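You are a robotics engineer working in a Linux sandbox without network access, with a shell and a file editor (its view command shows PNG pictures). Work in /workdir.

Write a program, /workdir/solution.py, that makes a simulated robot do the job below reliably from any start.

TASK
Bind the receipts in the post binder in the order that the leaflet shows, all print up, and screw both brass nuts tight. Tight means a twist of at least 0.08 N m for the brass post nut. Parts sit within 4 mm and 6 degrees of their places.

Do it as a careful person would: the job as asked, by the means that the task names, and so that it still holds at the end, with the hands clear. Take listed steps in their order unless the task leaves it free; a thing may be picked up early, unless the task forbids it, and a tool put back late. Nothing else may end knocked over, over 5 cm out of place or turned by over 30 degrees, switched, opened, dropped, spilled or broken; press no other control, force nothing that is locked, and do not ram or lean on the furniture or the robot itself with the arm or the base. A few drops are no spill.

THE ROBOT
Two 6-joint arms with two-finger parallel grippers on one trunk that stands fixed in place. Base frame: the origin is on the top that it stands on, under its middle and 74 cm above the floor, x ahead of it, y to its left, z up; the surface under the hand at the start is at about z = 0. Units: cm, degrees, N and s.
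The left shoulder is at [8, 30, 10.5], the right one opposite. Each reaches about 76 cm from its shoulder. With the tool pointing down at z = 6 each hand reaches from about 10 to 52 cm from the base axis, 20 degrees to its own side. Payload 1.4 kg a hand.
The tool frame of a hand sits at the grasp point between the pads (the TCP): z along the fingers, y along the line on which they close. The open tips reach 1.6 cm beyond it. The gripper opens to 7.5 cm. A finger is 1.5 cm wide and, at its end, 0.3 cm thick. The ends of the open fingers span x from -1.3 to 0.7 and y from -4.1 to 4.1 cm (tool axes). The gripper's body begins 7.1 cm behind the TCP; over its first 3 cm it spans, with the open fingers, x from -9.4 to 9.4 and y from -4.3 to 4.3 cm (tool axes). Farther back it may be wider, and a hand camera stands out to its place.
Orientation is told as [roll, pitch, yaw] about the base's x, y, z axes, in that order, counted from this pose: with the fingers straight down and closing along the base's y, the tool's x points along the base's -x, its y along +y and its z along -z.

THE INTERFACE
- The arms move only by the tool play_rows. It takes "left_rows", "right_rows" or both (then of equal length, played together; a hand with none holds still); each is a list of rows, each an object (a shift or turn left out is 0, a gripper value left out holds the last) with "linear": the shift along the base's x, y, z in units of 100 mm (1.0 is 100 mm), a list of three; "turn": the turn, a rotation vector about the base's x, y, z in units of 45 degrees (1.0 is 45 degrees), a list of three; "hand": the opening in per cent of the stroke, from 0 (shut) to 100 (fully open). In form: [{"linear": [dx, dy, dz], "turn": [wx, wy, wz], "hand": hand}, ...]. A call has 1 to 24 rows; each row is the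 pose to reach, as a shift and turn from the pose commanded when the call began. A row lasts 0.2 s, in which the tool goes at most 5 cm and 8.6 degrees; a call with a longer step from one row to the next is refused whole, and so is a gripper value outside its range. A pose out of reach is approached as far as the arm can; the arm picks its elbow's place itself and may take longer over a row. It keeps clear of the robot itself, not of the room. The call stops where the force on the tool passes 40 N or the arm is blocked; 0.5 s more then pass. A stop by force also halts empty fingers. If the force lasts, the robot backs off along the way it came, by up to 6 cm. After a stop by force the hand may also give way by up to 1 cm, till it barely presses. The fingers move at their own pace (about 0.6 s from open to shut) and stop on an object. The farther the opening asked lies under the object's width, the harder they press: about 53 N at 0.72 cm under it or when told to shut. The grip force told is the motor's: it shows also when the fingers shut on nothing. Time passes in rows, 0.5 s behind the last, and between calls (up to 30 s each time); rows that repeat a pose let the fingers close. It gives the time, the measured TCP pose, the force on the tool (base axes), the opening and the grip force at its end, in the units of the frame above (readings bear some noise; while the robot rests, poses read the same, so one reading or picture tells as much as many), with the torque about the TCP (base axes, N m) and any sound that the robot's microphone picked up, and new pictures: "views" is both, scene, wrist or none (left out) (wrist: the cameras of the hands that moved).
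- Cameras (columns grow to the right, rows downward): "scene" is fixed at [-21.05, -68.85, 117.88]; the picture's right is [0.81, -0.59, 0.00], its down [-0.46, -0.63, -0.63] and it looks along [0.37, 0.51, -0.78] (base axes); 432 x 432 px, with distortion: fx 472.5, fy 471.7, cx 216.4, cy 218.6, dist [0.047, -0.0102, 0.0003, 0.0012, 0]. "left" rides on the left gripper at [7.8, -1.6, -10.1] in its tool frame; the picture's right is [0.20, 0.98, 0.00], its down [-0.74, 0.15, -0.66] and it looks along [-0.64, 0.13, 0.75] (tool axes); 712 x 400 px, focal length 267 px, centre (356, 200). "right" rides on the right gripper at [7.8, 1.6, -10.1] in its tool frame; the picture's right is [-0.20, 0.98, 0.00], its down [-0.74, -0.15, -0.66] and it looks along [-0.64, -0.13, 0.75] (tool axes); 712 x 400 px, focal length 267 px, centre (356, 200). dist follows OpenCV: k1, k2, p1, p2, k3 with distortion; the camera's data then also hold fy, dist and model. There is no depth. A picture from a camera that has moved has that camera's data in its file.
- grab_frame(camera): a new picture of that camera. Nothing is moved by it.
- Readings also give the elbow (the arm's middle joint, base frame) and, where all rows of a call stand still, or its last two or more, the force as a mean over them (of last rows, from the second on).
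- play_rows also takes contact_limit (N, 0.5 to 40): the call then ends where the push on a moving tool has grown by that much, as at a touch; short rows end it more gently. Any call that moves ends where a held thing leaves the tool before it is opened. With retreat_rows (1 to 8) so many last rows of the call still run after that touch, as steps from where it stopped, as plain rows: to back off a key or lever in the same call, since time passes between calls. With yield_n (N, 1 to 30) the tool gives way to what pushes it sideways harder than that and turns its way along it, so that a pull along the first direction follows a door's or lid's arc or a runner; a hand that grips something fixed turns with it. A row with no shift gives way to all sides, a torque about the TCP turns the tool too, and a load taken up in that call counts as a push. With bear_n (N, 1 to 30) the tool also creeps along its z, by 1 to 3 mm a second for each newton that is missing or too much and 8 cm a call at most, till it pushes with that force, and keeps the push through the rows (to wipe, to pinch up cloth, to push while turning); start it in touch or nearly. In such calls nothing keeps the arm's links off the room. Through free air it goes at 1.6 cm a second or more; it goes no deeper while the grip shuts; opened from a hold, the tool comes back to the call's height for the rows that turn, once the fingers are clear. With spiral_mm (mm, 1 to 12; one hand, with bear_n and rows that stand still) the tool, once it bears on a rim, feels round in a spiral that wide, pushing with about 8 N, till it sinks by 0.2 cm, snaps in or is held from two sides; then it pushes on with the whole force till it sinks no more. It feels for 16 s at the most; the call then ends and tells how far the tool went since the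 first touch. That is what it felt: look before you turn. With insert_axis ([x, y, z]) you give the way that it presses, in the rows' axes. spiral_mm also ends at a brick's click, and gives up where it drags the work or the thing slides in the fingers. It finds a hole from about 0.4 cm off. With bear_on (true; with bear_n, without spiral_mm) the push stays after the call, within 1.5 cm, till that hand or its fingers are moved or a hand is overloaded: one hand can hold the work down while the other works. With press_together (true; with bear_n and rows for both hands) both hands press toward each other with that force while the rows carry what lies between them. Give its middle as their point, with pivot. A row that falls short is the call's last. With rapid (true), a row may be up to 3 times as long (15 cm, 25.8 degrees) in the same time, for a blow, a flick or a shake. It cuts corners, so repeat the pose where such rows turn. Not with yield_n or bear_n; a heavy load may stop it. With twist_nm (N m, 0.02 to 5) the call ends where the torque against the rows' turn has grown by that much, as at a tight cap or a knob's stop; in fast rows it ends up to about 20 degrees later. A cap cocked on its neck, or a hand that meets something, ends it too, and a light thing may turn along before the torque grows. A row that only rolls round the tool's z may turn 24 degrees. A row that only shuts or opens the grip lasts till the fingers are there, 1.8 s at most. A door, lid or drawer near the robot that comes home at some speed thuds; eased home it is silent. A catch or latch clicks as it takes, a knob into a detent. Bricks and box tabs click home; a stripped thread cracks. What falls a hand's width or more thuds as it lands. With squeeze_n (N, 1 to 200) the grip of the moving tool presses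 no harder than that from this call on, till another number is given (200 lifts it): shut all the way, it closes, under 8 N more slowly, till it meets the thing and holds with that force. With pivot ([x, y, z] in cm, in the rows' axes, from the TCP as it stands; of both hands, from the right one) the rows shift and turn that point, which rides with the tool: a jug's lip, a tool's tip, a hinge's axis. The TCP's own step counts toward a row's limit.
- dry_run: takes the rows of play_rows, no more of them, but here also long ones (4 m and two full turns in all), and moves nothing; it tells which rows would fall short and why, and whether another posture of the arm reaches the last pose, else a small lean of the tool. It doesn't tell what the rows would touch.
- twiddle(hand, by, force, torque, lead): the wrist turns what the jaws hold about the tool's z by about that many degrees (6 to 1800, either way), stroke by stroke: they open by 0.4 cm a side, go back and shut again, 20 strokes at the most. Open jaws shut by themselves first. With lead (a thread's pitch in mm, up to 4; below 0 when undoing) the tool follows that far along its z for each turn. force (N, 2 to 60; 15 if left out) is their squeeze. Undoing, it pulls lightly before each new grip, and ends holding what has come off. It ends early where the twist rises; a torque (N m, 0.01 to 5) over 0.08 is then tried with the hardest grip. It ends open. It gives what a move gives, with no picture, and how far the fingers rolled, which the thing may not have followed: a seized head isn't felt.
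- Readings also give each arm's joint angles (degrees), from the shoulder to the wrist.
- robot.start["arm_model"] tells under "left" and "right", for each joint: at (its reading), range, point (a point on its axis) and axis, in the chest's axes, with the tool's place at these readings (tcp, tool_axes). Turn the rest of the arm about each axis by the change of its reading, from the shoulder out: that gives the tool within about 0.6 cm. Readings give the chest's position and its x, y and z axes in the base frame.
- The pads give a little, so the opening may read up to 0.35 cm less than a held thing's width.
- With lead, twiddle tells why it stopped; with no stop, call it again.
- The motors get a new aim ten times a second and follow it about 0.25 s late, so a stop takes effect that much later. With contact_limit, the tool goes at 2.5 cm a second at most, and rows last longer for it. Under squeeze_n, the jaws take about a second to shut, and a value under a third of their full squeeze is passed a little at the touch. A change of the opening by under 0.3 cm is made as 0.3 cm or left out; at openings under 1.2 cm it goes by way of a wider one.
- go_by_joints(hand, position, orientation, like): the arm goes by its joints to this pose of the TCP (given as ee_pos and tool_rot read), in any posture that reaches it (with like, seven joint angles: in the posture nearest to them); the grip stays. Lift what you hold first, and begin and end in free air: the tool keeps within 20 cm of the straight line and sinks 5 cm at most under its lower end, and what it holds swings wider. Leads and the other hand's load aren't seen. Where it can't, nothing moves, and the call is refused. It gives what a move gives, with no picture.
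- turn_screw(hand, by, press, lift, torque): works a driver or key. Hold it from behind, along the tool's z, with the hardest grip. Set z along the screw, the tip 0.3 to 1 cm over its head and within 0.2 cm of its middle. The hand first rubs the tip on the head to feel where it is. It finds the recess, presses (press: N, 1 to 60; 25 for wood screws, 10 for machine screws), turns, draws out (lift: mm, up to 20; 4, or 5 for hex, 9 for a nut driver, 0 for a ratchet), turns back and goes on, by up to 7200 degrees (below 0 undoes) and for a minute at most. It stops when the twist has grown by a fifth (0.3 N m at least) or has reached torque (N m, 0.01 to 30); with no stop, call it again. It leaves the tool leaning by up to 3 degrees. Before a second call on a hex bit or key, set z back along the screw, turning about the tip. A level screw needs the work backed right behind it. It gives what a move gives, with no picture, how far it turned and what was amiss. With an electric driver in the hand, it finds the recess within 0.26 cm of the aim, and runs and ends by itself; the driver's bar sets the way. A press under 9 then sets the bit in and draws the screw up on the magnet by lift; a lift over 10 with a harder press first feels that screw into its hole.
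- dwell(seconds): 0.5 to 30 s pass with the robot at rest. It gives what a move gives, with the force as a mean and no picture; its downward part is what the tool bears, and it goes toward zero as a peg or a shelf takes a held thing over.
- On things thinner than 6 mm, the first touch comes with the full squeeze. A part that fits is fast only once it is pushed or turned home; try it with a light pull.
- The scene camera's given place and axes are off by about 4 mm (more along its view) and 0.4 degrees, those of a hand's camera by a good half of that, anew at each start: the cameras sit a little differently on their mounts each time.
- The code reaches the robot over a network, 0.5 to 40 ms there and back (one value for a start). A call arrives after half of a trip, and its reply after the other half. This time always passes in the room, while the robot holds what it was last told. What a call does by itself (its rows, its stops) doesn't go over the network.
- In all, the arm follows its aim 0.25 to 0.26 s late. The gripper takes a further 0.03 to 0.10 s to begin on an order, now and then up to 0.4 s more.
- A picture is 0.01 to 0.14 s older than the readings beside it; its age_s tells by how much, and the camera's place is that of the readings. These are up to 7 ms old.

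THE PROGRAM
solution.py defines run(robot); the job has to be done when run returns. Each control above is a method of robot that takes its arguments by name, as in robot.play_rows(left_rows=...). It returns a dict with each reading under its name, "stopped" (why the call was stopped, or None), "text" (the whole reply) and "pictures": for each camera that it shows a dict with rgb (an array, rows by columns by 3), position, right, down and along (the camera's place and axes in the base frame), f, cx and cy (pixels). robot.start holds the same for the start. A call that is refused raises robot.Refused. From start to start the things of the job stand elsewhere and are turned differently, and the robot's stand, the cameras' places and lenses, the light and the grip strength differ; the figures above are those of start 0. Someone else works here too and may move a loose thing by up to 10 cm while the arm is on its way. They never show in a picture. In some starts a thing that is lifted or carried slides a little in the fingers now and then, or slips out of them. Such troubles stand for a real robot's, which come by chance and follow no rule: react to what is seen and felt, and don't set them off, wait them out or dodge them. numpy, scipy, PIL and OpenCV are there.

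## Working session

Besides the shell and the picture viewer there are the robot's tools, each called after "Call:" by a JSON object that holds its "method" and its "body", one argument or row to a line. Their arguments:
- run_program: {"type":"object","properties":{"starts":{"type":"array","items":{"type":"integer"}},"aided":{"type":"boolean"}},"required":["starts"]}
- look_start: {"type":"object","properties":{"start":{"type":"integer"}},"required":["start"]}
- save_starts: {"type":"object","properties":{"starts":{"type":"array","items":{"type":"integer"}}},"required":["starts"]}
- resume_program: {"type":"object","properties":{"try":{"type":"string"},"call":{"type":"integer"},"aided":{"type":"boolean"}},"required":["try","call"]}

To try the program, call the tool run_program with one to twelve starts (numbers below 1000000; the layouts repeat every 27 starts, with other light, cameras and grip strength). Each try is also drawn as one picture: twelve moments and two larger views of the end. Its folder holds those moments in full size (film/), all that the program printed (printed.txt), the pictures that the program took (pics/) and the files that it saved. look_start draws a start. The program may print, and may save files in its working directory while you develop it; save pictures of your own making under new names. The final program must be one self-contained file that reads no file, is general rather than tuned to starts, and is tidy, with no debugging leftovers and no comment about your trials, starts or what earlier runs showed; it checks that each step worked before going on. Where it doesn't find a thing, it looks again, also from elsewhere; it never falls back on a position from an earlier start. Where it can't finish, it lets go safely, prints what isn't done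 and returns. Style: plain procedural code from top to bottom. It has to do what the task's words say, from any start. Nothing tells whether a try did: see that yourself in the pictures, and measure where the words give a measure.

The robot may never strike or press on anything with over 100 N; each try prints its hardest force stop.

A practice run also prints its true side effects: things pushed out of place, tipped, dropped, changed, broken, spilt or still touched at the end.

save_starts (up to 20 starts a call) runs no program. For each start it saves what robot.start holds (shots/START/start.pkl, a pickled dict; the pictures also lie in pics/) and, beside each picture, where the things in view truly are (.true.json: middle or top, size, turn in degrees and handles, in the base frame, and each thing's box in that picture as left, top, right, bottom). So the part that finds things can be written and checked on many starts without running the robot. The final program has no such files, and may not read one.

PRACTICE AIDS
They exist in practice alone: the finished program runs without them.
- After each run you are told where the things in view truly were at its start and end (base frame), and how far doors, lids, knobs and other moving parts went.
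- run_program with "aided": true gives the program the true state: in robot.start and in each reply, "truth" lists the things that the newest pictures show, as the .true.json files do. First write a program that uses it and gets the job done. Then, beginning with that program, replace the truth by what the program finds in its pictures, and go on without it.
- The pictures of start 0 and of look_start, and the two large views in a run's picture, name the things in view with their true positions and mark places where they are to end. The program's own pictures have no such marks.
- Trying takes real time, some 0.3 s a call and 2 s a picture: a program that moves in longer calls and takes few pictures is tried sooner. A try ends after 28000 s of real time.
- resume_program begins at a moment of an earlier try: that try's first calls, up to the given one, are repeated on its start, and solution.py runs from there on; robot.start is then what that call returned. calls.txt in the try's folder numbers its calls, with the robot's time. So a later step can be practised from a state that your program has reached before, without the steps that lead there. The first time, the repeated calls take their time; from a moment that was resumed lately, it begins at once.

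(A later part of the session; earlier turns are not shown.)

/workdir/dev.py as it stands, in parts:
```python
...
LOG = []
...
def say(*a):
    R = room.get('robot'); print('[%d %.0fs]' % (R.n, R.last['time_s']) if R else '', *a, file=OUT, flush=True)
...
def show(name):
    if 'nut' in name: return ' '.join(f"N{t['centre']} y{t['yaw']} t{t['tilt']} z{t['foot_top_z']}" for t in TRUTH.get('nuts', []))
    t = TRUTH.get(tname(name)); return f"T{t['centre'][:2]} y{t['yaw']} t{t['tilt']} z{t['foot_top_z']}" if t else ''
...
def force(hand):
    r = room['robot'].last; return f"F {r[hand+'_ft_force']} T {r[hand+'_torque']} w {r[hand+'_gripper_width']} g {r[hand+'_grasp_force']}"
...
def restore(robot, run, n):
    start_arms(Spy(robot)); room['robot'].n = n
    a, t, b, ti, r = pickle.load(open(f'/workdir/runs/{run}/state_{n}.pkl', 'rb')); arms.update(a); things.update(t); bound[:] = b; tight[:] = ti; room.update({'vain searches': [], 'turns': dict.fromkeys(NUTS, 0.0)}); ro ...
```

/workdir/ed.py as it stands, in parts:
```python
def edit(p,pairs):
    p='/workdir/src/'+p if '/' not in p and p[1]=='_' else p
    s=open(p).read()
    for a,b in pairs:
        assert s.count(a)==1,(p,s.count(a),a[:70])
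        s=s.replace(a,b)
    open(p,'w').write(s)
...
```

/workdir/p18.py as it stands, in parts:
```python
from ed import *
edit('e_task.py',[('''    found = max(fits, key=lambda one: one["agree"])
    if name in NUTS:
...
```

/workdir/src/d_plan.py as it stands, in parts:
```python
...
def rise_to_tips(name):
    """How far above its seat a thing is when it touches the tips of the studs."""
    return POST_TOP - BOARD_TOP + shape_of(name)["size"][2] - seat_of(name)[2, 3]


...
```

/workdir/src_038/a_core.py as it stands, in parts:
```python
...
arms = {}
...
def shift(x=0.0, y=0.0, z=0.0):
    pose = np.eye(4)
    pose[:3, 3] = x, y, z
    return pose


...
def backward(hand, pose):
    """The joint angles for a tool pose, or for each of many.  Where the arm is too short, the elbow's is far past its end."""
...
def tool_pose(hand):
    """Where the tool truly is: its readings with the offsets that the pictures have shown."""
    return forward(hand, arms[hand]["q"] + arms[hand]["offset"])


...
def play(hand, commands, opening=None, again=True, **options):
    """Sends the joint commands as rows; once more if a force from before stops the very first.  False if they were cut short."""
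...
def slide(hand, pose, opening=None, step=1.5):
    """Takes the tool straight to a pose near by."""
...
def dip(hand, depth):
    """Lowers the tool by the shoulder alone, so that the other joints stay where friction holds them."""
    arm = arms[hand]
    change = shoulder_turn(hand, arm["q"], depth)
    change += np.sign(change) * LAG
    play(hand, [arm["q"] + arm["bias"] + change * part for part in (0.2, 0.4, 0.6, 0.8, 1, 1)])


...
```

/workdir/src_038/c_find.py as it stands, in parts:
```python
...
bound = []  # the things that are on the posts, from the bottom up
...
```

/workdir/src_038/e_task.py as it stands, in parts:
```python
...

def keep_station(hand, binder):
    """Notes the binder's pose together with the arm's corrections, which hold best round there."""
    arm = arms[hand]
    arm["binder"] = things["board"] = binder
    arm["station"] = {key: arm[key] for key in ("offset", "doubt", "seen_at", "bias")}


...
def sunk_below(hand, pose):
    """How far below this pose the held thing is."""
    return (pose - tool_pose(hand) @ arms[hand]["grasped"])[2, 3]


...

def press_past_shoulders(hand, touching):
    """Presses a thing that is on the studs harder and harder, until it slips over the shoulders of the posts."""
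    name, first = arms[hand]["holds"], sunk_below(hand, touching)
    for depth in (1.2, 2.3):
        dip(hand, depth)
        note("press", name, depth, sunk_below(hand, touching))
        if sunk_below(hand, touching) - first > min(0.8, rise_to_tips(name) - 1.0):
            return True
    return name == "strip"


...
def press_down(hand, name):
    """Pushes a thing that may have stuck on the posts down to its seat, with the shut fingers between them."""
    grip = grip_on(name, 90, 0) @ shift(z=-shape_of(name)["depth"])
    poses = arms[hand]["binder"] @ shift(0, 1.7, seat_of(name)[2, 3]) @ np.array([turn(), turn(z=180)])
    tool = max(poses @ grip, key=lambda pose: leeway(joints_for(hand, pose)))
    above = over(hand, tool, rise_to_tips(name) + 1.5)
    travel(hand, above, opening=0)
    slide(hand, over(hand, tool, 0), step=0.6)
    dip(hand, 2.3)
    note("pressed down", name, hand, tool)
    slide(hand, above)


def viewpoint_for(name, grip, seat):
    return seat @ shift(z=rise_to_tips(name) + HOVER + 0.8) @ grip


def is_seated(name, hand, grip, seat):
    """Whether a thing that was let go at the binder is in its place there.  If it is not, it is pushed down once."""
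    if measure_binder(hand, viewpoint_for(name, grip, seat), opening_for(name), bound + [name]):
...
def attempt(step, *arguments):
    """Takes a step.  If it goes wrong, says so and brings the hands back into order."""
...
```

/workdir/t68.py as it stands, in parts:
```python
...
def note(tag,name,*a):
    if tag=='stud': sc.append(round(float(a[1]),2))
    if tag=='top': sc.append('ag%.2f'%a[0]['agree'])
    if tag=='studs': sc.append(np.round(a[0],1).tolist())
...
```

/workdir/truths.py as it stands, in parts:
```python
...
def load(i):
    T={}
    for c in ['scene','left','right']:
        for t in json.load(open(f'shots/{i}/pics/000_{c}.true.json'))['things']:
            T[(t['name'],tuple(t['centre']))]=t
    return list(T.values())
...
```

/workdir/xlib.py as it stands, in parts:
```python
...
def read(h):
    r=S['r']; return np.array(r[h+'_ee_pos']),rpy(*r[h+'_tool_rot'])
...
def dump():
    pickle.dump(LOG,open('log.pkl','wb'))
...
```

```bash
cd /workdir && sed -n 312,346p runs/038_start347/notes.txt | sed 's/  */ /g; s/N\[4[0-9.]*, -5[^N]*z\[0.0, 1.3\]//; s/T\[32.*//' | cut -c1-170
```

```text
[424 816s] dip [-0.12 -0.09] exp [-0.01 -0.07] gap 0.57 sunk 0.08 F [-6.0, -2.5, 6.4] T [0.12, -0.09, -0.05] w 2.04 g 60.5
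[427 822s] dip [ 0.03 -0.03] exp [-0.01 -0.07] gap 0.42 sunk 0.46 F [-6.9, -3.0, 2.2] T [0.14, -0.04, -0.06] w 2.04 g 60.2
[427 822s] lowered [-0.01 -0.03 0.09] F [-6.9, -3.0, 2.2] T [0.14, -0.04, -0.06] w 2.04 g 60.2
[430 824s] stud [-1.75 1. ] 0.33
[430 824s] top cover ag 0.99 seen 0.63 d [ 0.04 -0.04 0.03] [ 0.04 0.3 -0.13] 
[430 824s] studs [-1.73 0.87] [0.08 0.07 0.02 0. ]
[430 824s] top strip ag 0.84 seen 1.00 d [-0.01 -0.17 0.68] [ 0.27 0.21 -0.01] T[34.0, -22.1] y91.0 t0 z[7.4, 7.9] 
[430 824s] top first nut ag 0.89 seen 1.00 d [-0.16 -0.05 8.36] [ 0.16 -0.12 -0. ] N[7.7, -53.6, 0.7] y-84.0 t0 z[0.0, 1.3] N[34.0, -18.0, 8.5] y41.0 t0 z[7.9, 9.2] 
[433 829s] stud [-1.5 1. ] 0.31
[433 829s] top cover ag 1.00 seen 0.67 d [-0.11 0.02 -0.08] [-0.16 -0.12 -0.26] 
[433 829s] studs [-1.48 1.06] [0.08 0.07 0.02 0. ]
[433 829s] top strip ag 0.83 seen 1.00 d [-0.01 -0.2 0.7 ] [ 0.39 -0.05 0.01] T[34.0, -22.1] y91.0 t0 z[7.4, 7.9] 
[433 829s] top first nut ag 0.91 seen 1.00 d [-0.15 -0.06 8.34] [ 0.01 0.03 -0. ] N[7.7, -53.6, 0.7] y-84.0 t0 z[0.0, 1.3] N[34.0, -18.0, 8.5] y41.0 t0 z[7.9, 9.2] 
[436 837s] top first nut ag 0.96 seen 1.00 d [-0.17 0.32 0.1 ] [-0.08 -0.16 -0. ] N[7.7, -53.6, 0.7] y-84.0 t0 z[0.0, 1.3] N[34.0, -18.0, 8.5] y41.0 t0 z[7.9, 9.2] 
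[440 852s] stroke 0 turns 0.67 z 9.22 at 40 of 40 F [5.9, 0.5, 2.4] T [-0.05, -0.09, 0.31] w 1.99 g 16.5 
[445 866s] top first nut ag 0.98 seen 1.00 d [ 0.03 0.04 -0.08] [-0.13 -0. 0. ] N[7.7, -53.6, 0.7] y-84.0 t0 z[0.0, 1.3] N[34.1, -17.9, 8.5] y-116.0 t0 z[7.8, 9.1] 
[447 870s] stroke 1 turns 0.70 z 9.14 at 2 of 40 F [1.4, 1.2, 1.4] T [-0.07, -0.07, -0.16] w 1.98 g 15.9 
[451 874s] top first nut ag 0.96 seen 1.00 d [-0. -0. 0.05] [-0.13 -0.18 0. ] N[7.7, -53.6, 0.7] y-84.0 t0 z[0.0, 1.3] N[34.1, -18.0, 8.5] y-116.0 t0 z[7.8, 9.1] 
[454 882s] stroke 2 turns 0.73 z 9.19 at 5 of 12 F [0.8, 0.8, 0.0] T [-0.06, 0.05, -0.07] w 1.96 g 24.7 
[458 888s] top first nut ag 0.96 seen 1.00 d [-0. 0. -0.05] [-0.07 -0.13 -0. ] N[7.7, -53.6, 0.7] y-84.0 t0 z[0.0, 1.3] N[34.1, -17.9, 8.5] y-116.0 t0 z[7.8, 9.1] 
[460 893s] stroke 3 turns 0.77 z 9.14 at 5 of 12 F [1.1, 0.7, -0.2] T [-0.01, -0.03, -0.13] w 1.96 g 24.4 
[464 898s] top first nut ag 0.94 seen 1.00 d [0. 0.01 0.04] [-0.23 -0.16 -0. ] N[7.7, -53.6, 0.7] y-84.0 t0 z[0.0, 1.3] N[34.1, -18.0, 8.5] y-116.0 t0 z[7.8, 9.1] 
[466 903s] stroke 4 turns 0.80 z 9.18 at 5 of 12 F [-0.1, 1.5, 0.1] T [-0.11, 0.05, -0.17] w 1.96 g 24.0 
[470 908s] top first nut ag 0.94 seen 1.00 d [-0.02 0.03 -0.04] [-0.02 -0.1 0. ] N[7.7, -53.6, 0.7] y-84.0 t0 z[0.0, 1.3] N[34.1, -17.9, 8.5] y-116.0 t0 z[7.8, 9.1] 
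[472 913s] stroke 5 turns 0.85 z 9.14 at 6 of 12 F [0.7, 0.7, 0.1] T [-0.09, 0.04, -0.2] w 1.96 g 24.5 
[476 918s] top first nut ag 0.89 seen 1.00 d [ 0.03 -0.03 0.01] [-0.09 -0.12 -0. ] N[7.7, -53.6, 0.7] y-84.0 t0 z[0.0, 1.3] N[34.1, -17.9, 8.5] y-117.0 t0 z[7.8, 9.1] 
[478 923s] stroke 6 turns 0.89 z 9.15 at 6 of 12 F [0.9, 1.1, -0.1] T [-0.08, 0.03, -0.01] w 1.98 g 24.4 
[482 929s] top first nut ag 0.96 seen 1.00 d [-0.01 0.01 0.02] [-0.2 -0.18 0. ] N[7.7, -53.6, 0.7] y-84.0 t0 z[0.0, 1.3] N[34.1, -17.9, 8.5] y-117.0 t0 z[7.8, 9.1] 
[484 934s] stroke 7 turns 0.93 z 9.16 at 6 of 12 F [0.5, 1.6, 0.8] T [-0.09, 0.04, -0.19] w 1.96 g 24.3 
[488 940s] top first nut ag 0.98 seen 1.00 d [ 0.01 -0.02 0.01] [-0.14 -0.07 -0. ] N[7.7, -53.6, 0.7] y-84.0 t0 z[0.0, 1.3] N[34.1, -17.9, 8.5] y-117.0 t0 z[7.8, 9.1] 
[490 947s] stroke 7 turns 1.01 z 9.17 at 12 of 12 F [-4.3, -4.9, -3.3] T [-0.07, 0.22, 0.08] w 1.97 g 24.4 
[494 954s] top first nut ag 0.98 seen 1.00 d [-0.03 0.03 -0.01] [-0.17 -0.1 0. ] N[7.7, -53.6, 0.7] y-84.0 t0 z[0.0, 1.3] N[34.1, -17.9, 8.5] y-132.0 t0 z[7.8, 9.1] 
[497 971s] stroke 0 turns 1.68 z 9.16 at 40 of 40 F [7.2, 0.0, 2.0] T [-0.04, -0.08, 0.07] w 2.1 g 17.2 
[502 984s] top first nut ag 0.94 seen 1.00 d [ 0.04 -0.03 -0.01] [-0.14 -0.11 0. ] N[7.7, -53.6, 0.7] y-84.0 t0 z[0.0, 1.3] N[34.1, -17.9, 8.4] y-13.0 t0 z[7.8, 9.1] 
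[505 996s] stroke 0 turns 2.35 z 9.16 at 40 of 40 F [5.4, -0.8, 2.5] T [-0.04, -0.14, 0.13] w 2.0 g 16.3 
```

```bash
cd /workdir && cat > t107.py <<'E'
import glob,re,numpy as np
# per nut: sequence of tightening strokes with the binder's yaw change
rows=[]
for f in sorted(glob.glob('runs/03[3-8]_*/notes.txt')):
    seq=[];last=None
    for l in open(f):
        m=re.match(r'\[(\d+) .*stroke (\d+) turns ([\d.]+) z ([\d.]+) at (\d+) of (\d+) .* T (\[.*?\]) w ([\d.]+) g ([\d.]+) T\[([-\d.]+), ([-\d.]+)\] y([-\d.]+)',l)
        if not m: continue
        n,st,tu,z,at,of,T,w,g,x,y,yaw=m.groups();yaw=float(yaw)
        d=0 if last is None else yaw-last;last=yaw
        rows.append((f[5:17],int(n),int(st),float(tu),int(at),int(of),eval(T)[2],float(g),d))
T=[r for r in rows if r[5]==12]
print(len(rows),len(T))
import collections
print('at',sorted(collections.Counter(r[4] for r in T).items()))
for r in rows:
    if abs(r[8])>=3: print(r)
print('early stops',[(r[0],r[1],r[2],r[3]) for r in rows if r[2]>0 and r[3]<5][:40])
E
python3 t107.py | cut -c1-1500 | head -50
```

```text
1428 321
at [(1, 82), (2, 28), (3, 29), (4, 21), (5, 15), (6, 24), (7, 18), (8, 20), (9, 13), (10, 27), (11, 33), (12, 11)]
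('034_start278', 657, 1, 6.18, 20, 39, -0.03, 16.7, -5.0)
('036_start297', 523, 3, 6.23, 2, 12, -0.09, 26.3, -5.0)
('036_start320', 617, 3, 6.31, 9, 12, -0.13, 31.2, -6.0)
('037_start332', 515, 3, 6.39, 12, 12, 0.28, 23.5, -3.0)
('037_start332', 639, 1, 6.18, 20, 39, -0.14, 16.4, -5.0)
('037_start342', 523, 4, 6.28, 8, 12, -0.07, 23.6, -4.0)
('038_start338', 717, 1, 6.2, 21, 39, -0.09, 15.5, -6.0)
('038_start347', 730, 3, 6.66, 11, 12, 0.46, 28.5, -16.0)
('038_start348', 692, 3, 6.29, 12, 12, 0.34, 25.3, -12.0)
early stops [('038_start347', 447, 1, 0.7), ('038_start347', 454, 2, 0.73), ('038_start347', 460, 3, 0.77), ('038_start347', 466, 4, 0.8), ('038_start347', 472, 5, 0.85), ('038_start347', 478, 6, 0.89), ('038_start347', 484, 7, 0.93), ('038_start347', 490, 7, 1.01)]
```

```bash
cd /workdir && cat > t108.py <<'E'
import glob,re,pickle,numpy as np
for d in sorted(glob.glob('runs/03[4-8]_*')):
    try: L=pickle.load(open(d+'/log.pkl','rb'))
    except Exception: continue
    seq=[]
    for e in L:
        t=e['truth'].get('steel clamp strip')
        if t and t['centre'][2]>6 and e['holds']!='strip':
            z=tuple(t['foot_top_z'])
            if not seq or abs(seq[-1][1][0]-z[0])+abs(seq[-1][1][1]-z[1])>0.15: seq.append((e['n'],z,e['tag'][:9],len(e['bound'])))
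    txt=open(d+'/notes.txt').read()
    pr=re.findall(r'press strip ([\d.]+) ([\d.-]+)',txt)
    if len(seq)>1 or seq and seq[0][1][0]>6.75: print(d[5:],seq[:4],pr[-2:], 'PD' if 'pressed down' in txt else '')
E
python3 t108.py | cut -c1-220 | head -40; ls -d runs/03[4-8]_* | wc -l; grep -h "press strip" runs/03[4-8]_*/notes.txt | awk '{print $(NF-1), $NF}' | sort | tr '\n' ';' | cut -c1-1200
```

```text
034_start274 [(393, (7.4, 7.9), 'bind', 11), (416, (6.6, 7.1), 'bind', 12)] [('1.2', '0.97'), ('2.3', '1.04')] 
034_start285 [(507, (7.4, 7.9), 'bind', 11), (529, (6.6, 7.1), 'bind', 12)] [('1.2', '1.1'), ('2.3', '1.18')] 
034_start288 [(380, (7.3, 7.9), 'bind', 11), (406, (6.6, 7.1), 'bind', 12)] [('1.2', '0.86'), ('2.3', '0.94')] 
036_start308 [(390, (7.4, 7.9), 'bind', 11), (412, (6.6, 8.0), 'bind', 12), (541, (6.6, 7.1), 'bind', 13)] [('1.2', '0.86'), ('2.3', '0.93')] 
036_start314 [(405, (7.4, 7.9), 'bind', 11), (448, (6.6, 7.1), 'bind', 12)] [('1.2', '1.0'), ('2.3', '1.1')] 
037_start332 [(379, (7.4, 7.9), 'bind', 11), (412, (6.6, 7.1), 'bind', 12)] [('1.2', '0.93'), ('2.3', '1.01')] 
037_start344 [(402, (7.3, 7.9), 'bind', 11), (434, (6.6, 7.1), 'bind', 12)] [('1.2', '1.0'), ('2.3', '1.03')] 
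038_start333 [(530, (7.4, 7.9), 'bind', 11), (556, (6.6, 7.1), 'bind', 12)] [('1.2', '1.13'), ('2.3', '1.24')] 
038_start338 [(457, (7.4, 7.9), 'bind', 11), (490, (6.6, 7.1), 'bind', 12)] [('1.2', '0.81'), ('2.3', '0.84')] 
038_start347 [(400, (7.4, 7.9), 'bind', 11), (494, (6.6, 8.0), 'centre_on', 13), (617, (6.6, 7.1), 'bind', 13)] [('1.2', '0.87'), ('2.3', '0.92')] 
49
1.2 0.76;1.2 0.81;1.2 0.81;1.2 0.86;1.2 0.86;1.2 0.87;1.2 0.88;1.2 0.93;1.2 0.95;1.2 0.96;1.2 0.97;1.2 0.99;1.2 1.0;1.2 1.0;1.2 1.03;1.2 1.04;1.2 1.08;1.2 1.09;1.2 1.1;1.2 1.1;1.2 1.11;1.2 1.11;1.2 1.12;1.2 1.13;1.2 1.15;1.2 1.18;1.2 1.21;1.2 1.26;1.2 1.26;1.2 1.28;1.2 1.37;1.2 1.38;1.2 1.43;1.2 1.44;1.2 1.44;1.2 1.45;1.2 1.5;1.2 1.5;1.2 1.5;1.2 1.55;1.2 1.56;1.2 1.56;1.2 1.62;1.2 1.68;2.3 0.84;2.3 0.92;2.3 0.93;2.3 0.93;2.3 0.94;2.3 1.01;2.3 1.03;2.3 1.04;2.3 1.04;2.3 1.06;2.3 1.1;2.3 1.11;2.3 1.12;2.3 1.14;2.3 1.16;2.3 1.17;2.3 1.18;2.3 1.19;2.3 1.24;2.3 1.24;2.3 1.24;2.3 1.24;2.3 1.25;2.3 1.28;2.3 1.32;2.3 1.35;2.3 1.35;2.3 1.39;2.3 1.45;2.3 1.47;2.3 1.53;2.3 1.55;2.3 1.59;2.3 1.6;2.3 1.61;2.3 1.63;2.3 1.63;2.3 1.82;2.3 1.9;
```

View /workdir/runs/038_start347/film.png

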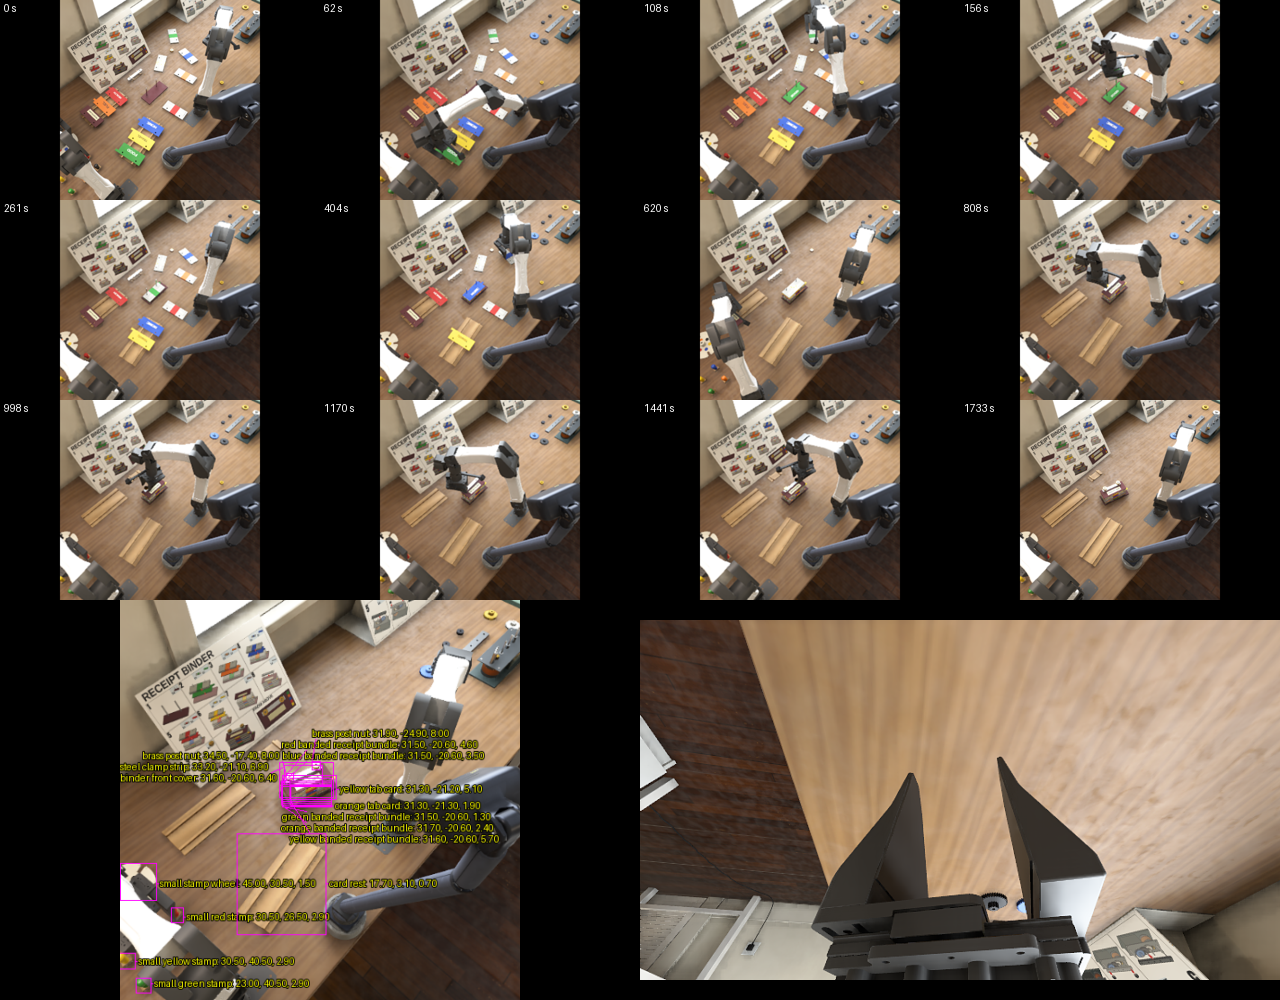

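```bash
cd /workdir && cat r2.py; for r in 038_start347 038_start338 038_start333 037_start332 037_start344; do echo $r $(ls runs/$r/state_*.pkl | sed 's/.*state_//; s/.pkl//' | sort -n | tr '\n' ' '); grep "plan strip\|press strip\|dip.*F \[" runs/$r/notes.txt | sed 's/  */ /g' | awk '/plan strip/{p=1} p{print}' | head -7 | cut -c1-150; done 2>&1 | head -50; sed -n 388,400p runs/038_start347/calls.txt | cut -c1-150
```

```text
def run(robot):
    restore(robot, '031_start86', 369)
    try:
        say(bound[-1], [h for h in arms if 'binder' in arms[h]])
        bound.pop()
        look('left'); say(show('strip'), show('board'))
        press_down('left', 'strip')
        v = look('left'); say(show('strip'), show('board'))
        say(see_binder(v, arms['left']['binder'], bound + ['strip']))
        bound.append('strip')
        for name in NUTS:
            for _ in range(4):
                if name not in bound:
                    note("checkpoint", name); attempt(bind, name)
            break
        look('left'); say(show('nut'), show('strip'))
    except Exception: say(traceback.format_exc()); raise
    finally: pickle.dump(LOG, open('log.pkl', 'wb')); say('end')
038_start347 16 42 55 79 89 92 109 138 162 190 219 244 268 292 313 316 330 375 400 430 582 617 738
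[375 716s] == plan strip right straight lean 0 along -0 [0. 1.7 6.5] [ 0. 0. 180.] from [ 49.58 -23.26 1.8 ] [ 0. 0. 87.83]
[393 755s] dip [-0.05 -0.07] exp [ 0.02 -0.08] gap 0.54 sunk 0.80 F [-3.2, -1.3, 0.7] T [0.14, -0.09, -0.08] w 1.48 g 60.2
[394 757s] press strip 1.2 0.87
[395 759s] press strip 2.3 0.92
[418 804s] dip [-0.24 0.18] exp [-0.01 -0.07] gap 0.66 sunk 0.22 F [-6.2, -2.7, 5.1] T [0.07, -0.13, -0.04] w 2.04 g 60.4
[421 810s] dip [ 0.19 -0.29] exp [-0.01 -0.07] gap 0.73 sunk 0.23 F [-5.9, -2.9, 4.6] T [0.1, -0.11, -0.03] w 2.04 g 60.7
[424 816s] dip [-0.12 -0.09] exp [-0.01 -0.07] gap 0.57 sunk 0.08 F [-6.0, -2.5, 6.4] T [0.12, -0.09, -0.05] w 2.04 g 60.5
038_start338 32 59 107 118 131 148 171 194 220 251 284 310 335 348 371 374 383 400 434 457 490 590 637
[434 841s] == plan strip right straight lean 0 along -0 [0. 1.7 6.5] [ 0. 0. 180.] from [ 43.01 -17.83 1.8 ] [ 0. 0. 79.67]
[450 870s] dip [-0.02 -0.07] exp [ 0.07 -0.03] gap 0.68 sunk 0.77 F [-2.9, -1.6, 1.8] T [0.21, -0.06, 0.01] w 1.51 g 53.0
[451 872s] press strip 1.2 0.81
[452 874s] press strip 2.3 0.84
[472 912s] dip [ 0.36 -0.15] exp [ 0.04 -0.04] gap 0.59 sunk -0.01 F [-7.2, -2.6, 6.6] T [-0.01, -0.14, -0.06] w 1.94 g 53.8
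[476 920s] dip [-0.17 0.03] exp [ 0.04 -0.04] gap 0.59 sunk -0.05 F [-5.4, -2.0, 5.5] T [0.0, -0.22, -0.05] w 1.94 g 53.8
[479 926s] dip [-0.03 -0.08] exp [ 0.04 -0.04] gap 0.59 sunk 0.07 F [-4.7, -2.9, 5.7] T [-0.09, -0.12, -0.07] w 1.94 g 52.3
038_start333 51 75 93 115 145 148 192 205 274 295 311 344 365 380 408 421 443 460 487 508 530 556 670 684 721
[508 985s] == plan strip left straight lean 8 along -0 [-0. 1.7 6.5] [ 0. -0. 0.] from [45.78 2.57 1.8 ] [ 0. 0. 87.45]
[523 1012s] dip [-0.03 -0.06] exp [ 0.06 -0.11] gap 0.62 sunk 0.93 F [-2.8, 4.1, 0.0] T [-0.12, -0.02, -0.03] w 1.48 g 51.8
[524 1014s] press strip 1.2 1.13
[525 1016s] press strip 2.3 1.24
[546 1053s] dip [0.23 0.21] exp [ 0.03 -0.09] gap 0.65 sunk 0.20 F [-4.8, 5.5, 3.3] T [-0.06, 0.03, 0.01] w 2.07 g 51.8
[550 1062s] dip [-0.13 -0.32] exp [ 0.03 -0.09] gap 0.49 sunk 0.21 F [-5.5, 4.4, 3.6] T [0.02, -0.02, 0.03] w 2.07 g 51.8
[553 1068s] dip [ 0.02 -0.09] exp [ 0.03 -0.09] gap 0.51 sunk 0.45 F [-6.0, 4.6, 2.7] T [-0.03, -0.05, 0.01] w 2.07 g 51.9
037_start332 15 28 41 51 61 99 122 145 183 205 232 259 281 305 327 352 379 412 523 555
[352 685s] == plan strip right straight lean 0 along -0 [0. 1.7 6.5] [ 0. 0. 180.] from [ 41.25 -15.11 1.8 ] [ 0. 0. 69.79]
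[372 726s] dip [ 0.13 -0.06] exp [0.06 0.03] gap 0.68 sunk 0.81 F [-3.6, -3.5, 0.1] T [0.07, 0.02, -0.04] w 1.49 g 54.8
[373 727s] press strip 1.2 0.93
[374 729s] press strip 2.3 1.01
[397 767s] dip [0.36 0.18] exp [ 0.08 -0. ] gap 0.60 sunk 0.03 F [-5.8, -4.6, 4.2] T [-0.06, -0.03, 0.02] w 1.95 g 55.2
[402 778s] dip [-0.12 -0.21] exp [ 0.08 -0. ] gap 0.59 sunk 0.05 F [-6.3, -5.7, 3.5] T [-0.06, -0.06, 0.0] w 1.95 g 55.3
[406 787s] dip [0.18 0.07] exp [ 0.08 -0. ] gap 0.75 sunk 0.07 F [-6.1, -5.9, 3.4] T [-0.11, -0.08, 0.02] w 1.95 g 55.2
037_start344 32 54 86 123 135 170 190 205 229 254 267 290 313 330 352 378 402 434 590 621
[378 734s] == plan strip right straight lean 8 along -0 [0. 1.7 6.5] [ -0. 0. 180.] from [43.34 -5.87 1.8 ] [ 0. 0. 115.99]
[395 770s] dip [0.1 0.11] exp [0.06 0.04] gap 0.53 sunk 0.83 F [-1.9, -2.8, 1.2] T [0.12, 0.06, 0.03] w 1.51 g 50.8
[396 771s] press strip 1.2 1.0
[397 773s] press strip 2.3 1.03
[420 816s] dip [0.37 0.15] exp [0.07 0.06] gap 0.51 sunk -0.04 F [-4.6, -5.9, 2.6] T [-0.09, -0.01, -0.02] w 2.06 g 51.1
[424 824s] dip [-0.26 -0.01] exp [0.07 0.06] gap 0.70 sunk -0.02 F [-6.9, -8.2, 1.7] T [-0.12, -0.1, -0.07] w 2.06 g 51.3
[427 830s] dip [0.06 0.11] exp [0.07 0.06] gap 0.66 sunk 0.11 F [-6.7, -7.8, 1.5] T [-0.08, -0.05, -0.02] w 2.06 g 50.7
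388 741.1 s grab_frame
389 747.4 s play_rows
390 750.3 s play_rows
391 750.3 s grab_frame
392 753.5 s play_rows
393 755.2 s play_rows
394 757.0 s play_rows
395 758.7 s play_rows
396 758.7 s grab_frame
397 761.0 s play_rows
398 762.3 s play_rows
399 763.5 s play_rows
400 763.5 s grab_frame
```

```bash
cd /workdir && cat > p21.py <<'E'
from ed import *
edit('e_task.py',[('''def press_past_shoulders(hand, touching):
    """Presses a thing that is on the studs harder and harder, until it slips over the shoulders of the posts."""
    name, first = arms[hand]["holds"], sunk_below(hand, touching)
    for depth in (1.2, 2.3):
        dip(hand, depth)
        note("press", name, depth, sunk_below(hand, touching))
        if sunk_below(hand, touching) - first > min(0.8, rise_to_tips(name) - 1.0):
            return True
    return name == "strip"
''','''def sway(hand, width):
    """Sways the tool to and fro along the line on which the fingers close, and keeps pressing."""
    aim = arms[hand]["aim"]
    play(hand, [backward(hand, aim @ shift(y=width * np.sin(phase))) for phase in np.linspace(0, 3 * np.pi, 19)[1:]])


def press_past_shoulders(hand, touching):
    """Presses a thing that is on the studs harder and harder, until it slips over the shoulders of the posts.

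    The strip's holes are too close a fit for that, and it is swayed as well."""
    name, first = arms[hand]["holds"], sunk_below(hand, touching)
    for depth, width in ((1.2, 0), (0, 0.7), (0, 1.1), (0, 1.5)) if name == "strip" else ((1.2, 0), (2.3, 0)):
        sway(hand, width) if width else dip(hand, depth)
        note("press", name, depth, width, sunk_below(hand, touching), force(hand))
        if sunk_below(hand, touching) - first > min(0.8, rise_to_tips(name) - 1.0):
            return True
    return name == "strip"
''')])
E
python3 p21.py; cat > r3.py <<'E'
CASES = [('038_start347', 375), ('038_start338', 434), ('038_start333', 508), ('037_start332', 352), ('037_start344', 378)]
def run(robot):
    def time_of(run, n): return float([l for l in open(f'/workdir/runs/{run}/calls.txt') if l.split()[0] == str(n)][0].split()[1])
    restore(robot, *min(CASES, key=lambda c: abs(time_of(*c) - robot.start['time_s'])))
    try:
        attempt(bind, 'strip'); say(bound[-1], show('strip'), show('board'))
    except Exception: say(traceback.format_exc()); raise
    finally: pickle.dump(LOG, open('log.pkl', 'wb')); say('end')
E
./mk r3.py
```

```text
(no output)
```

Call:
{"method": "resume_program", "body": {
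  "try": "038_start347",
  "call": 375,
  "aided": true
}}

```text
start 347: the program ran to its end; ended at 774 s after 27 calls; force stops 0; side effects: none; picture: runs/039_start347/film.png
truly, at the start (base frame, cm): green tab card middle [16.9, 11.6, 1.4], turned 10.0 degrees; green banded receipt bundle middle [54.0, -64.3, 0.5], turned 140.0 degrees; orange tab card middle [47.1, 2.7, 1.4], turned -1.0 degrees; orange banded receipt bundle middle [26.6, -43.5, 0.5], turned 7.0 degrees; blue tab card middle [19.9, -5.3, 1.4], turned 10.0 degrees; blue banded receipt bundle middle [35.3, -57.0, 0.5], turned -12.0 degrees; red tab card middle [46.9, -5.9, 1.4], turned -1.0 degrees; red banded receipt bundle middle [16.3, -21.5, 0.5], turned 7.0 degrees; yellow tab card middle [18.4, 3.2, 1.4], turned 10.0 degrees; yellow banded receipt bundle middle [44.4, -40.9, 0.5], turned -61.0 degrees; binder front cover middle [46.5, 11.3, 1.6], turned -1.0 degrees; steel clamp strip middle [49.3, -23.6, 1.6], turned -92.0 degrees; brass post nut middle [7.7, -53.6, 0.7], turned -84.0 degrees; brass post nut middle [46.0, -53.6, 0.7], turned -131.0 degrees; small stamp wheel middle [45.0, 30.5, 1.5], turned -70.0 degrees; small red stamp middle [30.5, 26.5, 2.9], turned -83.0 degrees
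truly, at the end (base frame, cm): green tab card middle [32.4, -22.7, 0.8], turned -89.0 degrees; green banded receipt bundle middle [32.4, -22.1, 1.3], turned -89.0 degrees; orange tab card middle [32.3, -22.8, 1.9], turned -89.0 degrees; orange banded receipt bundle middle [32.5, -22.0, 2.4], turned -89.0 degrees; blue tab card middle [32.4, -22.7, 3.0], turned -89.0 degrees; blue banded receipt bundle middle [32.4, -22.0, 3.5], turned -89.0 degrees; red tab card middle [32.4, -22.6, 4.0], turned -89.0 degrees; red banded receipt bundle middle [32.4, -22.0, 4.6], turned -89.0 degrees; yellow tab card middle [32.4, -22.6, 5.1], turned -89.0 degrees; yellow banded receipt bundle middle [32.4, -22.0, 5.7], turned -89.0 degrees; binder front cover middle [32.5, -22.0, 6.4], turned -89.0 degrees; steel clamp strip middle [34.1, -21.9, 6.9], turned 90.0 degrees; brass post nut middle [7.7, -53.6, 0.7], turned -84.0 degrees; binder back board middle [32.4, -22.6, 4.1], turned -89.0 degrees; small red stamp middle [30.5, 26.5, 2.9], turned -83.0 degrees; small green stamp middle [23.0, 40.5, 2.9], turned -97.0 degrees
```

Call:
{"method": "resume_program", "body": {
  "try": "038_start338",
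  "call": 434,
  "aided": true
}}

```text
start 338: the program ran to its end; ended at 885 s after 24 calls; force stops 0; side effects: none; picture: runs/040_start338/film.png
truly, at the start (base frame, cm): green tab card middle [17.2, 11.4, 1.4], turned 22.0 degrees; green banded receipt bundle middle [44.0, -44.8, 0.5], turned 73.0 degrees; orange tab card middle [47.2, 1.8, 1.4], turned 0.0 degrees; orange banded receipt bundle middle [29.6, -46.7, 0.5], turned 11.0 degrees; blue tab card middle [23.6, -4.6, 1.4], turned 22.0 degrees; blue banded receipt bundle middle [17.4, -56.3, 0.5], turned -2.0 degrees; red tab card middle [47.2, -6.8, 1.4], turned 0.0 degrees; red banded receipt bundle middle [20.2, -18.6, 0.5], turned 25.0 degrees; yellow tab card middle [20.4, 3.4, 1.4], turned 22.0 degrees; yellow banded receipt bundle middle [59.1, -55.7, 0.5], turned 14.0 degrees; binder front cover middle [46.5, 10.4, 1.6], turned 0.0 degrees; steel clamp strip middle [41.9, -18.1, 1.6], turned -101.0 degrees; brass post nut middle [41.1, -31.1, 0.7], turned 87.0 degrees; brass post nut middle [47.6, -55.7, 0.7], turned -49.0 degrees; small stamp wheel middle [45.0, 30.5, 1.5], turned -70.0 degrees; small red stamp middle [30.5, 26.5, 2.9], turned -83.0 degrees
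truly, at the end (base frame, cm): green tab card middle [32.3, -22.6, 0.8], turned -90.0 degrees; green banded receipt bundle middle [32.3, -21.9, 1.3], turned -90.0 degrees; orange tab card middle [32.4, -22.6, 1.9], turned -89.0 degrees; orange banded receipt bundle middle [32.3, -22.0, 2.4], turned -90.0 degrees; blue tab card middle [32.4, -22.6, 3.0], turned -90.0 degrees; blue banded receipt bundle middle [32.4, -21.9, 3.5], turned -90.0 degrees; red tab card middle [32.3, -22.7, 4.0], turned -90.0 degrees; red banded receipt bundle middle [32.4, -21.9, 4.6], turned -89.0 degrees; yellow banded receipt bundle middle [32.3, -22.0, 5.7], turned -90.0 degrees; binder front cover middle [32.3, -21.9, 6.4], turned -89.0 degrees; steel clamp strip middle [34.0, -22.0, 7.6], turned -90.0 degrees; brass post nut middle [41.1, -31.1, 0.7], turned 87.0 degrees; brass post nut middle [47.6, -55.7, 0.7], turned -49.0 degrees; binder back board middle [32.4, -22.5, 4.1], turned -90.0 degrees; small blue stamp middle [30.5, 33.5, 2.9], turned -90.0 degrees; small orange stamp middle [23.0, 33.5, 2.9], turned -90.0 degrees
```

```bash
cd /workdir; for d in $(ls -d runs/* | tail -2); do echo $d; grep "dip\|press\|lowered\|TROUBLE\|strip T\|Error\|!!" $d/notes.txt | sed 's/  */ /g' | cut -c1-170 | head -14; done
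```

```text
runs/039_start347
[393 755s] dip [ 0. -0.01] exp [ 0.02 -0.08] gap 0.62 sunk 0.80 F [-3.0, -2.0, 1.3] T [0.2, -0.01, 0.04] w 1.5 g 60.0
[394 757s] press strip 1.2 0 1.13 F [-5.8, -3.1, 4.3] T [0.31, -0.09, -0.05] w 1.5 g 60.3
[395 761s] press strip 0 0.7 1.13 F [-1.3, 0.1, 6.3] T [0.25, -0.09, 0.02] w 1.5 g 59.9
[396 765s] press strip 0 1.1 1.13 F [-5.9, -2.2, 4.1] T [0.28, -0.21, -0.04] w 1.5 g 60.0
[397 769s] press strip 0 1.5 1.13 F [-6.4, -2.2, 4.0] T [0.33, -0.09, -0.06] w 1.5 g 60.3
[399 771s] lowered [-0.02 0.13 -0.04] F [0.2, -1.6, 2.9] T [0.16, 0.15, 0.1] w 1.5 g 60.1
[402 774s] strip T[34.1, -21.9] y90.0 t0 z[6.6, 7.1] T[32.4, -22.6] y-89.0 t0 z[0.0, 8.3]
runs/040_start338
[449 867s] dip [ 0.01 -0. ] exp [ 0.07 -0.03] gap 0.71 sunk 0.93 F [-3.4, -1.9, 1.9] T [0.12, -0.06, 0.02] w 1.51 g 53.4
[450 868s] press strip 1.2 0 0.97 F [-6.0, -1.5, 6.2] T [0.39, -0.12, 0.03] w 1.51 g 52.6
[451 872s] press strip 0 0.7 0.97 F [-2.3, -0.7, 7.2] T [0.17, -0.05, 0.02] w 1.51 g 52.6
[452 877s] press strip 0 1.1 0.98 F [-5.2, -1.6, 5.3] T [0.29, -0.18, 0.0] w 1.51 g 53.1
[453 881s] press strip 0 1.5 0.99 F [-7.1, -0.3, 5.7] T [0.33, -0.16, -0.02] w 1.51 g 52.9
[455 882s] lowered [-0.1 -0.07 0.39] F [7.0, 2.3, 3.9] T [-0.05, 0.08, -0.14] w 1.51 g 52.7
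[458 885s] strip T[34.0, -22.0] y-90.0 t0 z[7.4, 7.9] T[32.4, -22.5] y-90.0 t0 z[0.0, 8.3]
```

```bash
cd /workdir && cp src_038/e_task.py src/e_task.py && cat > p21.py <<'E'
from ed import *
edit('e_task.py',[('''    """Pushes a thing that may have stuck on the posts down to its seat, with the shut fingers between them."""''',
'''    """Rubs and pushes a thing that may have stuck on the posts down to its seat, with the shut fingers between them."""'''),
('''    dip(hand, 2.3)
    note("pressed down", name, hand, tool)
    slide(hand, above)
''','''    note("pressed down", name, hand, tool)
    for width, depth in (0.7, 0.6), (1.1, 0.8), (1.1, 1.2):
        if (tool_pose(hand) - tool)[2, 3] > 0.2:
            aim = arms[hand]["aim"]
            play(hand, [backward(hand, aim @ shift(x=width * np.sin(phase))) for phase in np.linspace(0, 3 * np.pi, 19)])
            note("pressed down", name, hand, tool)
            dip(hand, depth)
            note("pressed down", name, hand, tool)
    slide(hand, above)
'''),
('''            keep_station(hand, binder)
            bound.append(name)
''','''            keep_station(hand, binder)
            if name == "strip":
                press_down(hand, name)
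            bound.append(name)
''')])
E
python3 p21.py; sed -i "s/attempt(bind, 'strip'); say/attempt(bind, 'strip'); look('left'); look('right'); say/" r3.py; ./mk r3.py
```

```text
(no output)
```

Call:
{"method": "resume_program", "body": {
  "try": "038_start338",
  "call": 434,
  "aided": true
}}

```text
start 338: the program ran to its end; ended at 901 s after 33 calls; force stops 0; side effects: none; picture: runs/041_start338/film.png
truly, at the start (base frame, cm): green tab card middle [17.2, 11.4, 1.4], turned 22.0 degrees; green banded receipt bundle middle [44.0, -44.8, 0.5], turned 73.0 degrees; orange tab card middle [47.2, 1.8, 1.4], turned 0.0 degrees; orange banded receipt bundle middle [29.6, -46.7, 0.5], turned 11.0 degrees; blue tab card middle [23.6, -4.6, 1.4], turned 22.0 degrees; blue banded receipt bundle middle [17.4, -56.3, 0.5], turned -2.0 degrees; red tab card middle [47.2, -6.8, 1.4], turned 0.0 degrees; red banded receipt bundle middle [20.2, -18.6, 0.5], turned 25.0 degrees; yellow tab card middle [20.4, 3.4, 1.4], turned 22.0 degrees; yellow banded receipt bundle middle [59.1, -55.7, 0.5], turned 14.0 degrees; binder front cover middle [46.5, 10.4, 1.6], turned 0.0 degrees; steel clamp strip middle [41.9, -18.1, 1.6], turned -101.0 degrees; brass post nut middle [41.1, -31.1, 0.7], turned 87.0 degrees; brass post nut middle [47.6, -55.7, 0.7], turned -49.0 degrees; small stamp wheel middle [45.0, 30.5, 1.5], turned -70.0 degrees; small red stamp middle [30.5, 26.5, 2.9], turned -83.0 degrees
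truly, at the end (base frame, cm): green tab card middle [32.3, -22.6, 0.8], turned -90.0 degrees; green banded receipt bundle middle [32.3, -21.9, 1.3], turned -90.0 degrees; orange tab card middle [32.3, -22.6, 1.9], turned -89.0 degrees; orange banded receipt bundle middle [32.3, -22.0, 2.4], turned -90.0 degrees; blue tab card middle [32.4, -22.6, 3.0], turned -90.0 degrees; blue banded receipt bundle middle [32.4, -21.9, 3.5], turned -90.0 degrees; red tab card middle [32.3, -22.7, 4.0], turned -90.0 degrees; red banded receipt bundle middle [32.4, -21.9, 4.6], turned -89.0 degrees; yellow tab card middle [32.4, -22.7, 5.1], turned -90.0 degrees; yellow banded receipt bundle middle [32.3, -22.0, 5.7], turned -90.0 degrees; binder front cover middle [32.3, -21.9, 6.4], turned -89.0 degrees; steel clamp strip middle [34.0, -22.0, 7.6], turned -90.0 degrees; brass post nut middle [41.1, -31.1, 0.7], turned 87.0 degrees; brass post nut middle [47.6, -55.7, 0.7], turned -49.0 degrees; small blue stamp middle [30.5, 33.5, 2.9], turned -90.0 degrees; small orange stamp middle [23.0, 33.5, 2.9], turned -90.0 degrees
```

Call:
{"method": "resume_program", "body": {
  "try": "038_start347",
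  "call": 375,
  "aided": true
}}

```text
start 347: the program ran to its end; ended at 789 s after 36 calls; force stops 0; side effects: none; picture: runs/042_start347/film.png
truly, at the start (base frame, cm): green tab card middle [16.9, 11.6, 1.4], turned 10.0 degrees; green banded receipt bundle middle [54.0, -64.3, 0.5], turned 140.0 degrees; orange tab card middle [47.1, 2.7, 1.4], turned -1.0 degrees; orange banded receipt bundle middle [26.6, -43.5, 0.5], turned 7.0 degrees; blue tab card middle [19.9, -5.3, 1.4], turned 10.0 degrees; blue banded receipt bundle middle [35.3, -57.0, 0.5], turned -12.0 degrees; red tab card middle [46.9, -5.9, 1.4], turned -1.0 degrees; red banded receipt bundle middle [16.3, -21.5, 0.5], turned 7.0 degrees; yellow tab card middle [18.4, 3.2, 1.4], turned 10.0 degrees; yellow banded receipt bundle middle [44.4, -40.9, 0.5], turned -61.0 degrees; binder front cover middle [46.5, 11.3, 1.6], turned -1.0 degrees; steel clamp strip middle [49.3, -23.6, 1.6], turned -92.0 degrees; brass post nut middle [7.7, -53.6, 0.7], turned -84.0 degrees; brass post nut middle [46.0, -53.6, 0.7], turned -131.0 degrees; small stamp wheel middle [45.0, 30.5, 1.5], turned -70.0 degrees; small red stamp middle [30.5, 26.5, 2.9], turned -83.0 degrees
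truly, at the end (base frame, cm): green tab card middle [32.4, -22.7, 0.8], turned -89.0 degrees; green banded receipt bundle middle [32.3, -22.1, 1.3], turned -89.0 degrees; orange tab card middle [32.3, -22.7, 1.9], turned -89.0 degrees; orange banded receipt bundle middle [32.5, -22.0, 2.4], turned -89.0 degrees; blue tab card middle [32.4, -22.7, 3.0], turned -89.0 degrees; blue banded receipt bundle middle [32.3, -22.0, 3.5], turned -89.0 degrees; red banded receipt bundle middle [32.3, -22.0, 4.6], turned -89.0 degrees; yellow tab card middle [32.4, -22.6, 5.1], turned -89.0 degrees; yellow banded receipt bundle middle [32.4, -22.0, 5.7], turned -89.0 degrees; binder front cover middle [32.5, -22.0, 6.4], turned -89.0 degrees; steel clamp strip middle [34.0, -22.0, 7.6], turned 90.0 degrees; brass post nut middle [7.7, -53.6, 0.7], turned -84.0 degrees; brass post nut middle [46.0, -53.6, 0.7], turned -131.0 degrees; small orange stamp middle [23.0, 33.5, 2.9], turned -90.0 degrees; binder back board middle [32.4, -22.6, 4.1], turned -89.0 degrees; small black stamp middle [23.0, 26.5, 2.9], turned -83.0 degrees
```

```bash
cd /workdir; for d in $(ls -d runs/* | tail -2); do echo $d; grep "dip\|press\|lowered\|TROUBLE\|strip T\|Error\|!!\|top strip" $d/notes.txt | sed 's/  */ /g' | cut -c1-170 | head -18; done
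```

```text
runs/041_start338
[449 867s] dip [0.05 0.01] exp [ 0.07 -0.03] gap 0.67 sunk 0.93 F [-2.6, -0.8, 1.4] T [0.09, -0.1, -0.06] w 1.51 g 52.8
[450 869s] press strip 1.2 0.96
[451 870s] press strip 2.3 1.01
[453 873s] lowered [ 0.01 0.17 -0.17] F [7.9, 2.7, 0.4] T [0.06, 0.12, 0.11] w 1.51 g 52.8
[456 875s] top strip ag 0.91 seen 1.00 d [ 0.12 -0.04 0.73] [ 0.01 -0.9 -1.49] T[34.0, -22.0] y-90.0 t0 z[7.4, 7.9] T[32.4, -22.5] y-90.0 t0 z[0.0, 8.3]
[458 881s] pressed down [-0.04 0.07 0.44] F [2.1, 1.2, 5.7] T [-0.02, 0.0, -0.04] w 0.0 g 39.6
[459 886s] pressed down [-0.08 0.04 0.45] F [-3.7, 1.2, 5.1] T [0.02, -0.18, -0.02] w 0.0 g 39.6
[460 887s] pressed down [-0.14 0.14 0.47] F [-6.8, -0.8, 3.3] T [0.04, -0.19, 0.03] w 0.0 g 39.8
[461 892s] pressed down [-0.15 0.15 0.47] F [-6.3, -1.4, 3.2] T [0.08, -0.15, -0.04] w 0.0 g 40.4
[462 894s] pressed down [-0.18 0.22 0.48] F [-5.1, -2.3, 3.9] T [0.04, -0.15, -0.01] w 0.0 g 39.9
[463 898s] pressed down [-0.17 0.18 0.48] F [-4.8, -1.8, 4.2] T [0.08, -0.22, -0.01] w 0.0 g 39.7
[464 900s] pressed down [-0.14 0.19 0.47] F [-4.7, -1.5, 6.4] T [0.03, -0.23, 0.01] w 0.0 g 39.7
[467 901s] strip T[34.0, -22.0] y-90.0 t0 z[7.4, 7.9] T[32.4, -22.5] y-90.0 t0 z[0.0, 8.3]
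runs/042_start347
[393 755s] dip [ 0.02 -0.03] exp [ 0.02 -0.08] gap 0.63 sunk 0.84 F [-1.2, -0.4, -0.3] T [-0.05, 0.05, -0.05] w 1.5 g 59.8
[394 756s] press strip 1.2 1.04
[395 758s] press strip 2.3 1.11
[397 760s] lowered [-0.06 0.12 0.73] F [5.7, 1.1, 6.0] T [0.28, 0.12, 0.16] w 1.5 g 60.1
[400 763s] top strip ag 0.89 seen 1.00 d [ 0.02 -0.02 0.74] [-0.11 -1.29 -0.07] T[34.1, -22.0] y90.0 t0 z[7.4, 7.9] T[32.4, -22.6] y-89.0 t0 z[0.0, 8.3]
[402 769s] pressed down [-0.2 -0.06 0.51] F [0.5, 2.0, 7.3] T [-0.06, -0.04, 0.1] w 0.0 g 45.9
[403 774s] pressed down [-0.24 -0.05 0.5 ] F [-5.0, -1.6, 5.3] T [0.05, -0.12, 0.1] w 0.0 g 45.7
[404 775s] pressed down [-0.33 0.1 0.49] F [-6.0, -2.9, 3.1] T [0.03, -0.12, -0.01] w 0.0 g 45.9
[405 780s] pressed down [-0.31 0.05 0.49] F [-6.2, -1.2, 3.0] T [0.06, -0.11, 0.0] w 0.0 g 46.2
[406 781s] pressed down [-0.31 0.1 0.5 ] F [-4.8, -1.3, 3.7] T [0.01, -0.11, 0.01] w 0.0 g 46.1
[407 786s] pressed down [-0.34 0.1 0.5 ] F [-6.1, -1.6, 3.5] T [0.09, -0.12, -0.05] w 0.0 g 46.2
[408 787s] pressed down [-0.3 0.13 0.48] F [-4.1, -1.4, 5.3] T [0.01, -0.14, -0.07] w 0.0 g 45.8
[411 788s] strip T[34.0, -22.0] y90.0 t0 z[7.4, 7.9] T[32.4, -22.6] y-89.0 t0 z[0.0, 8.3]
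```

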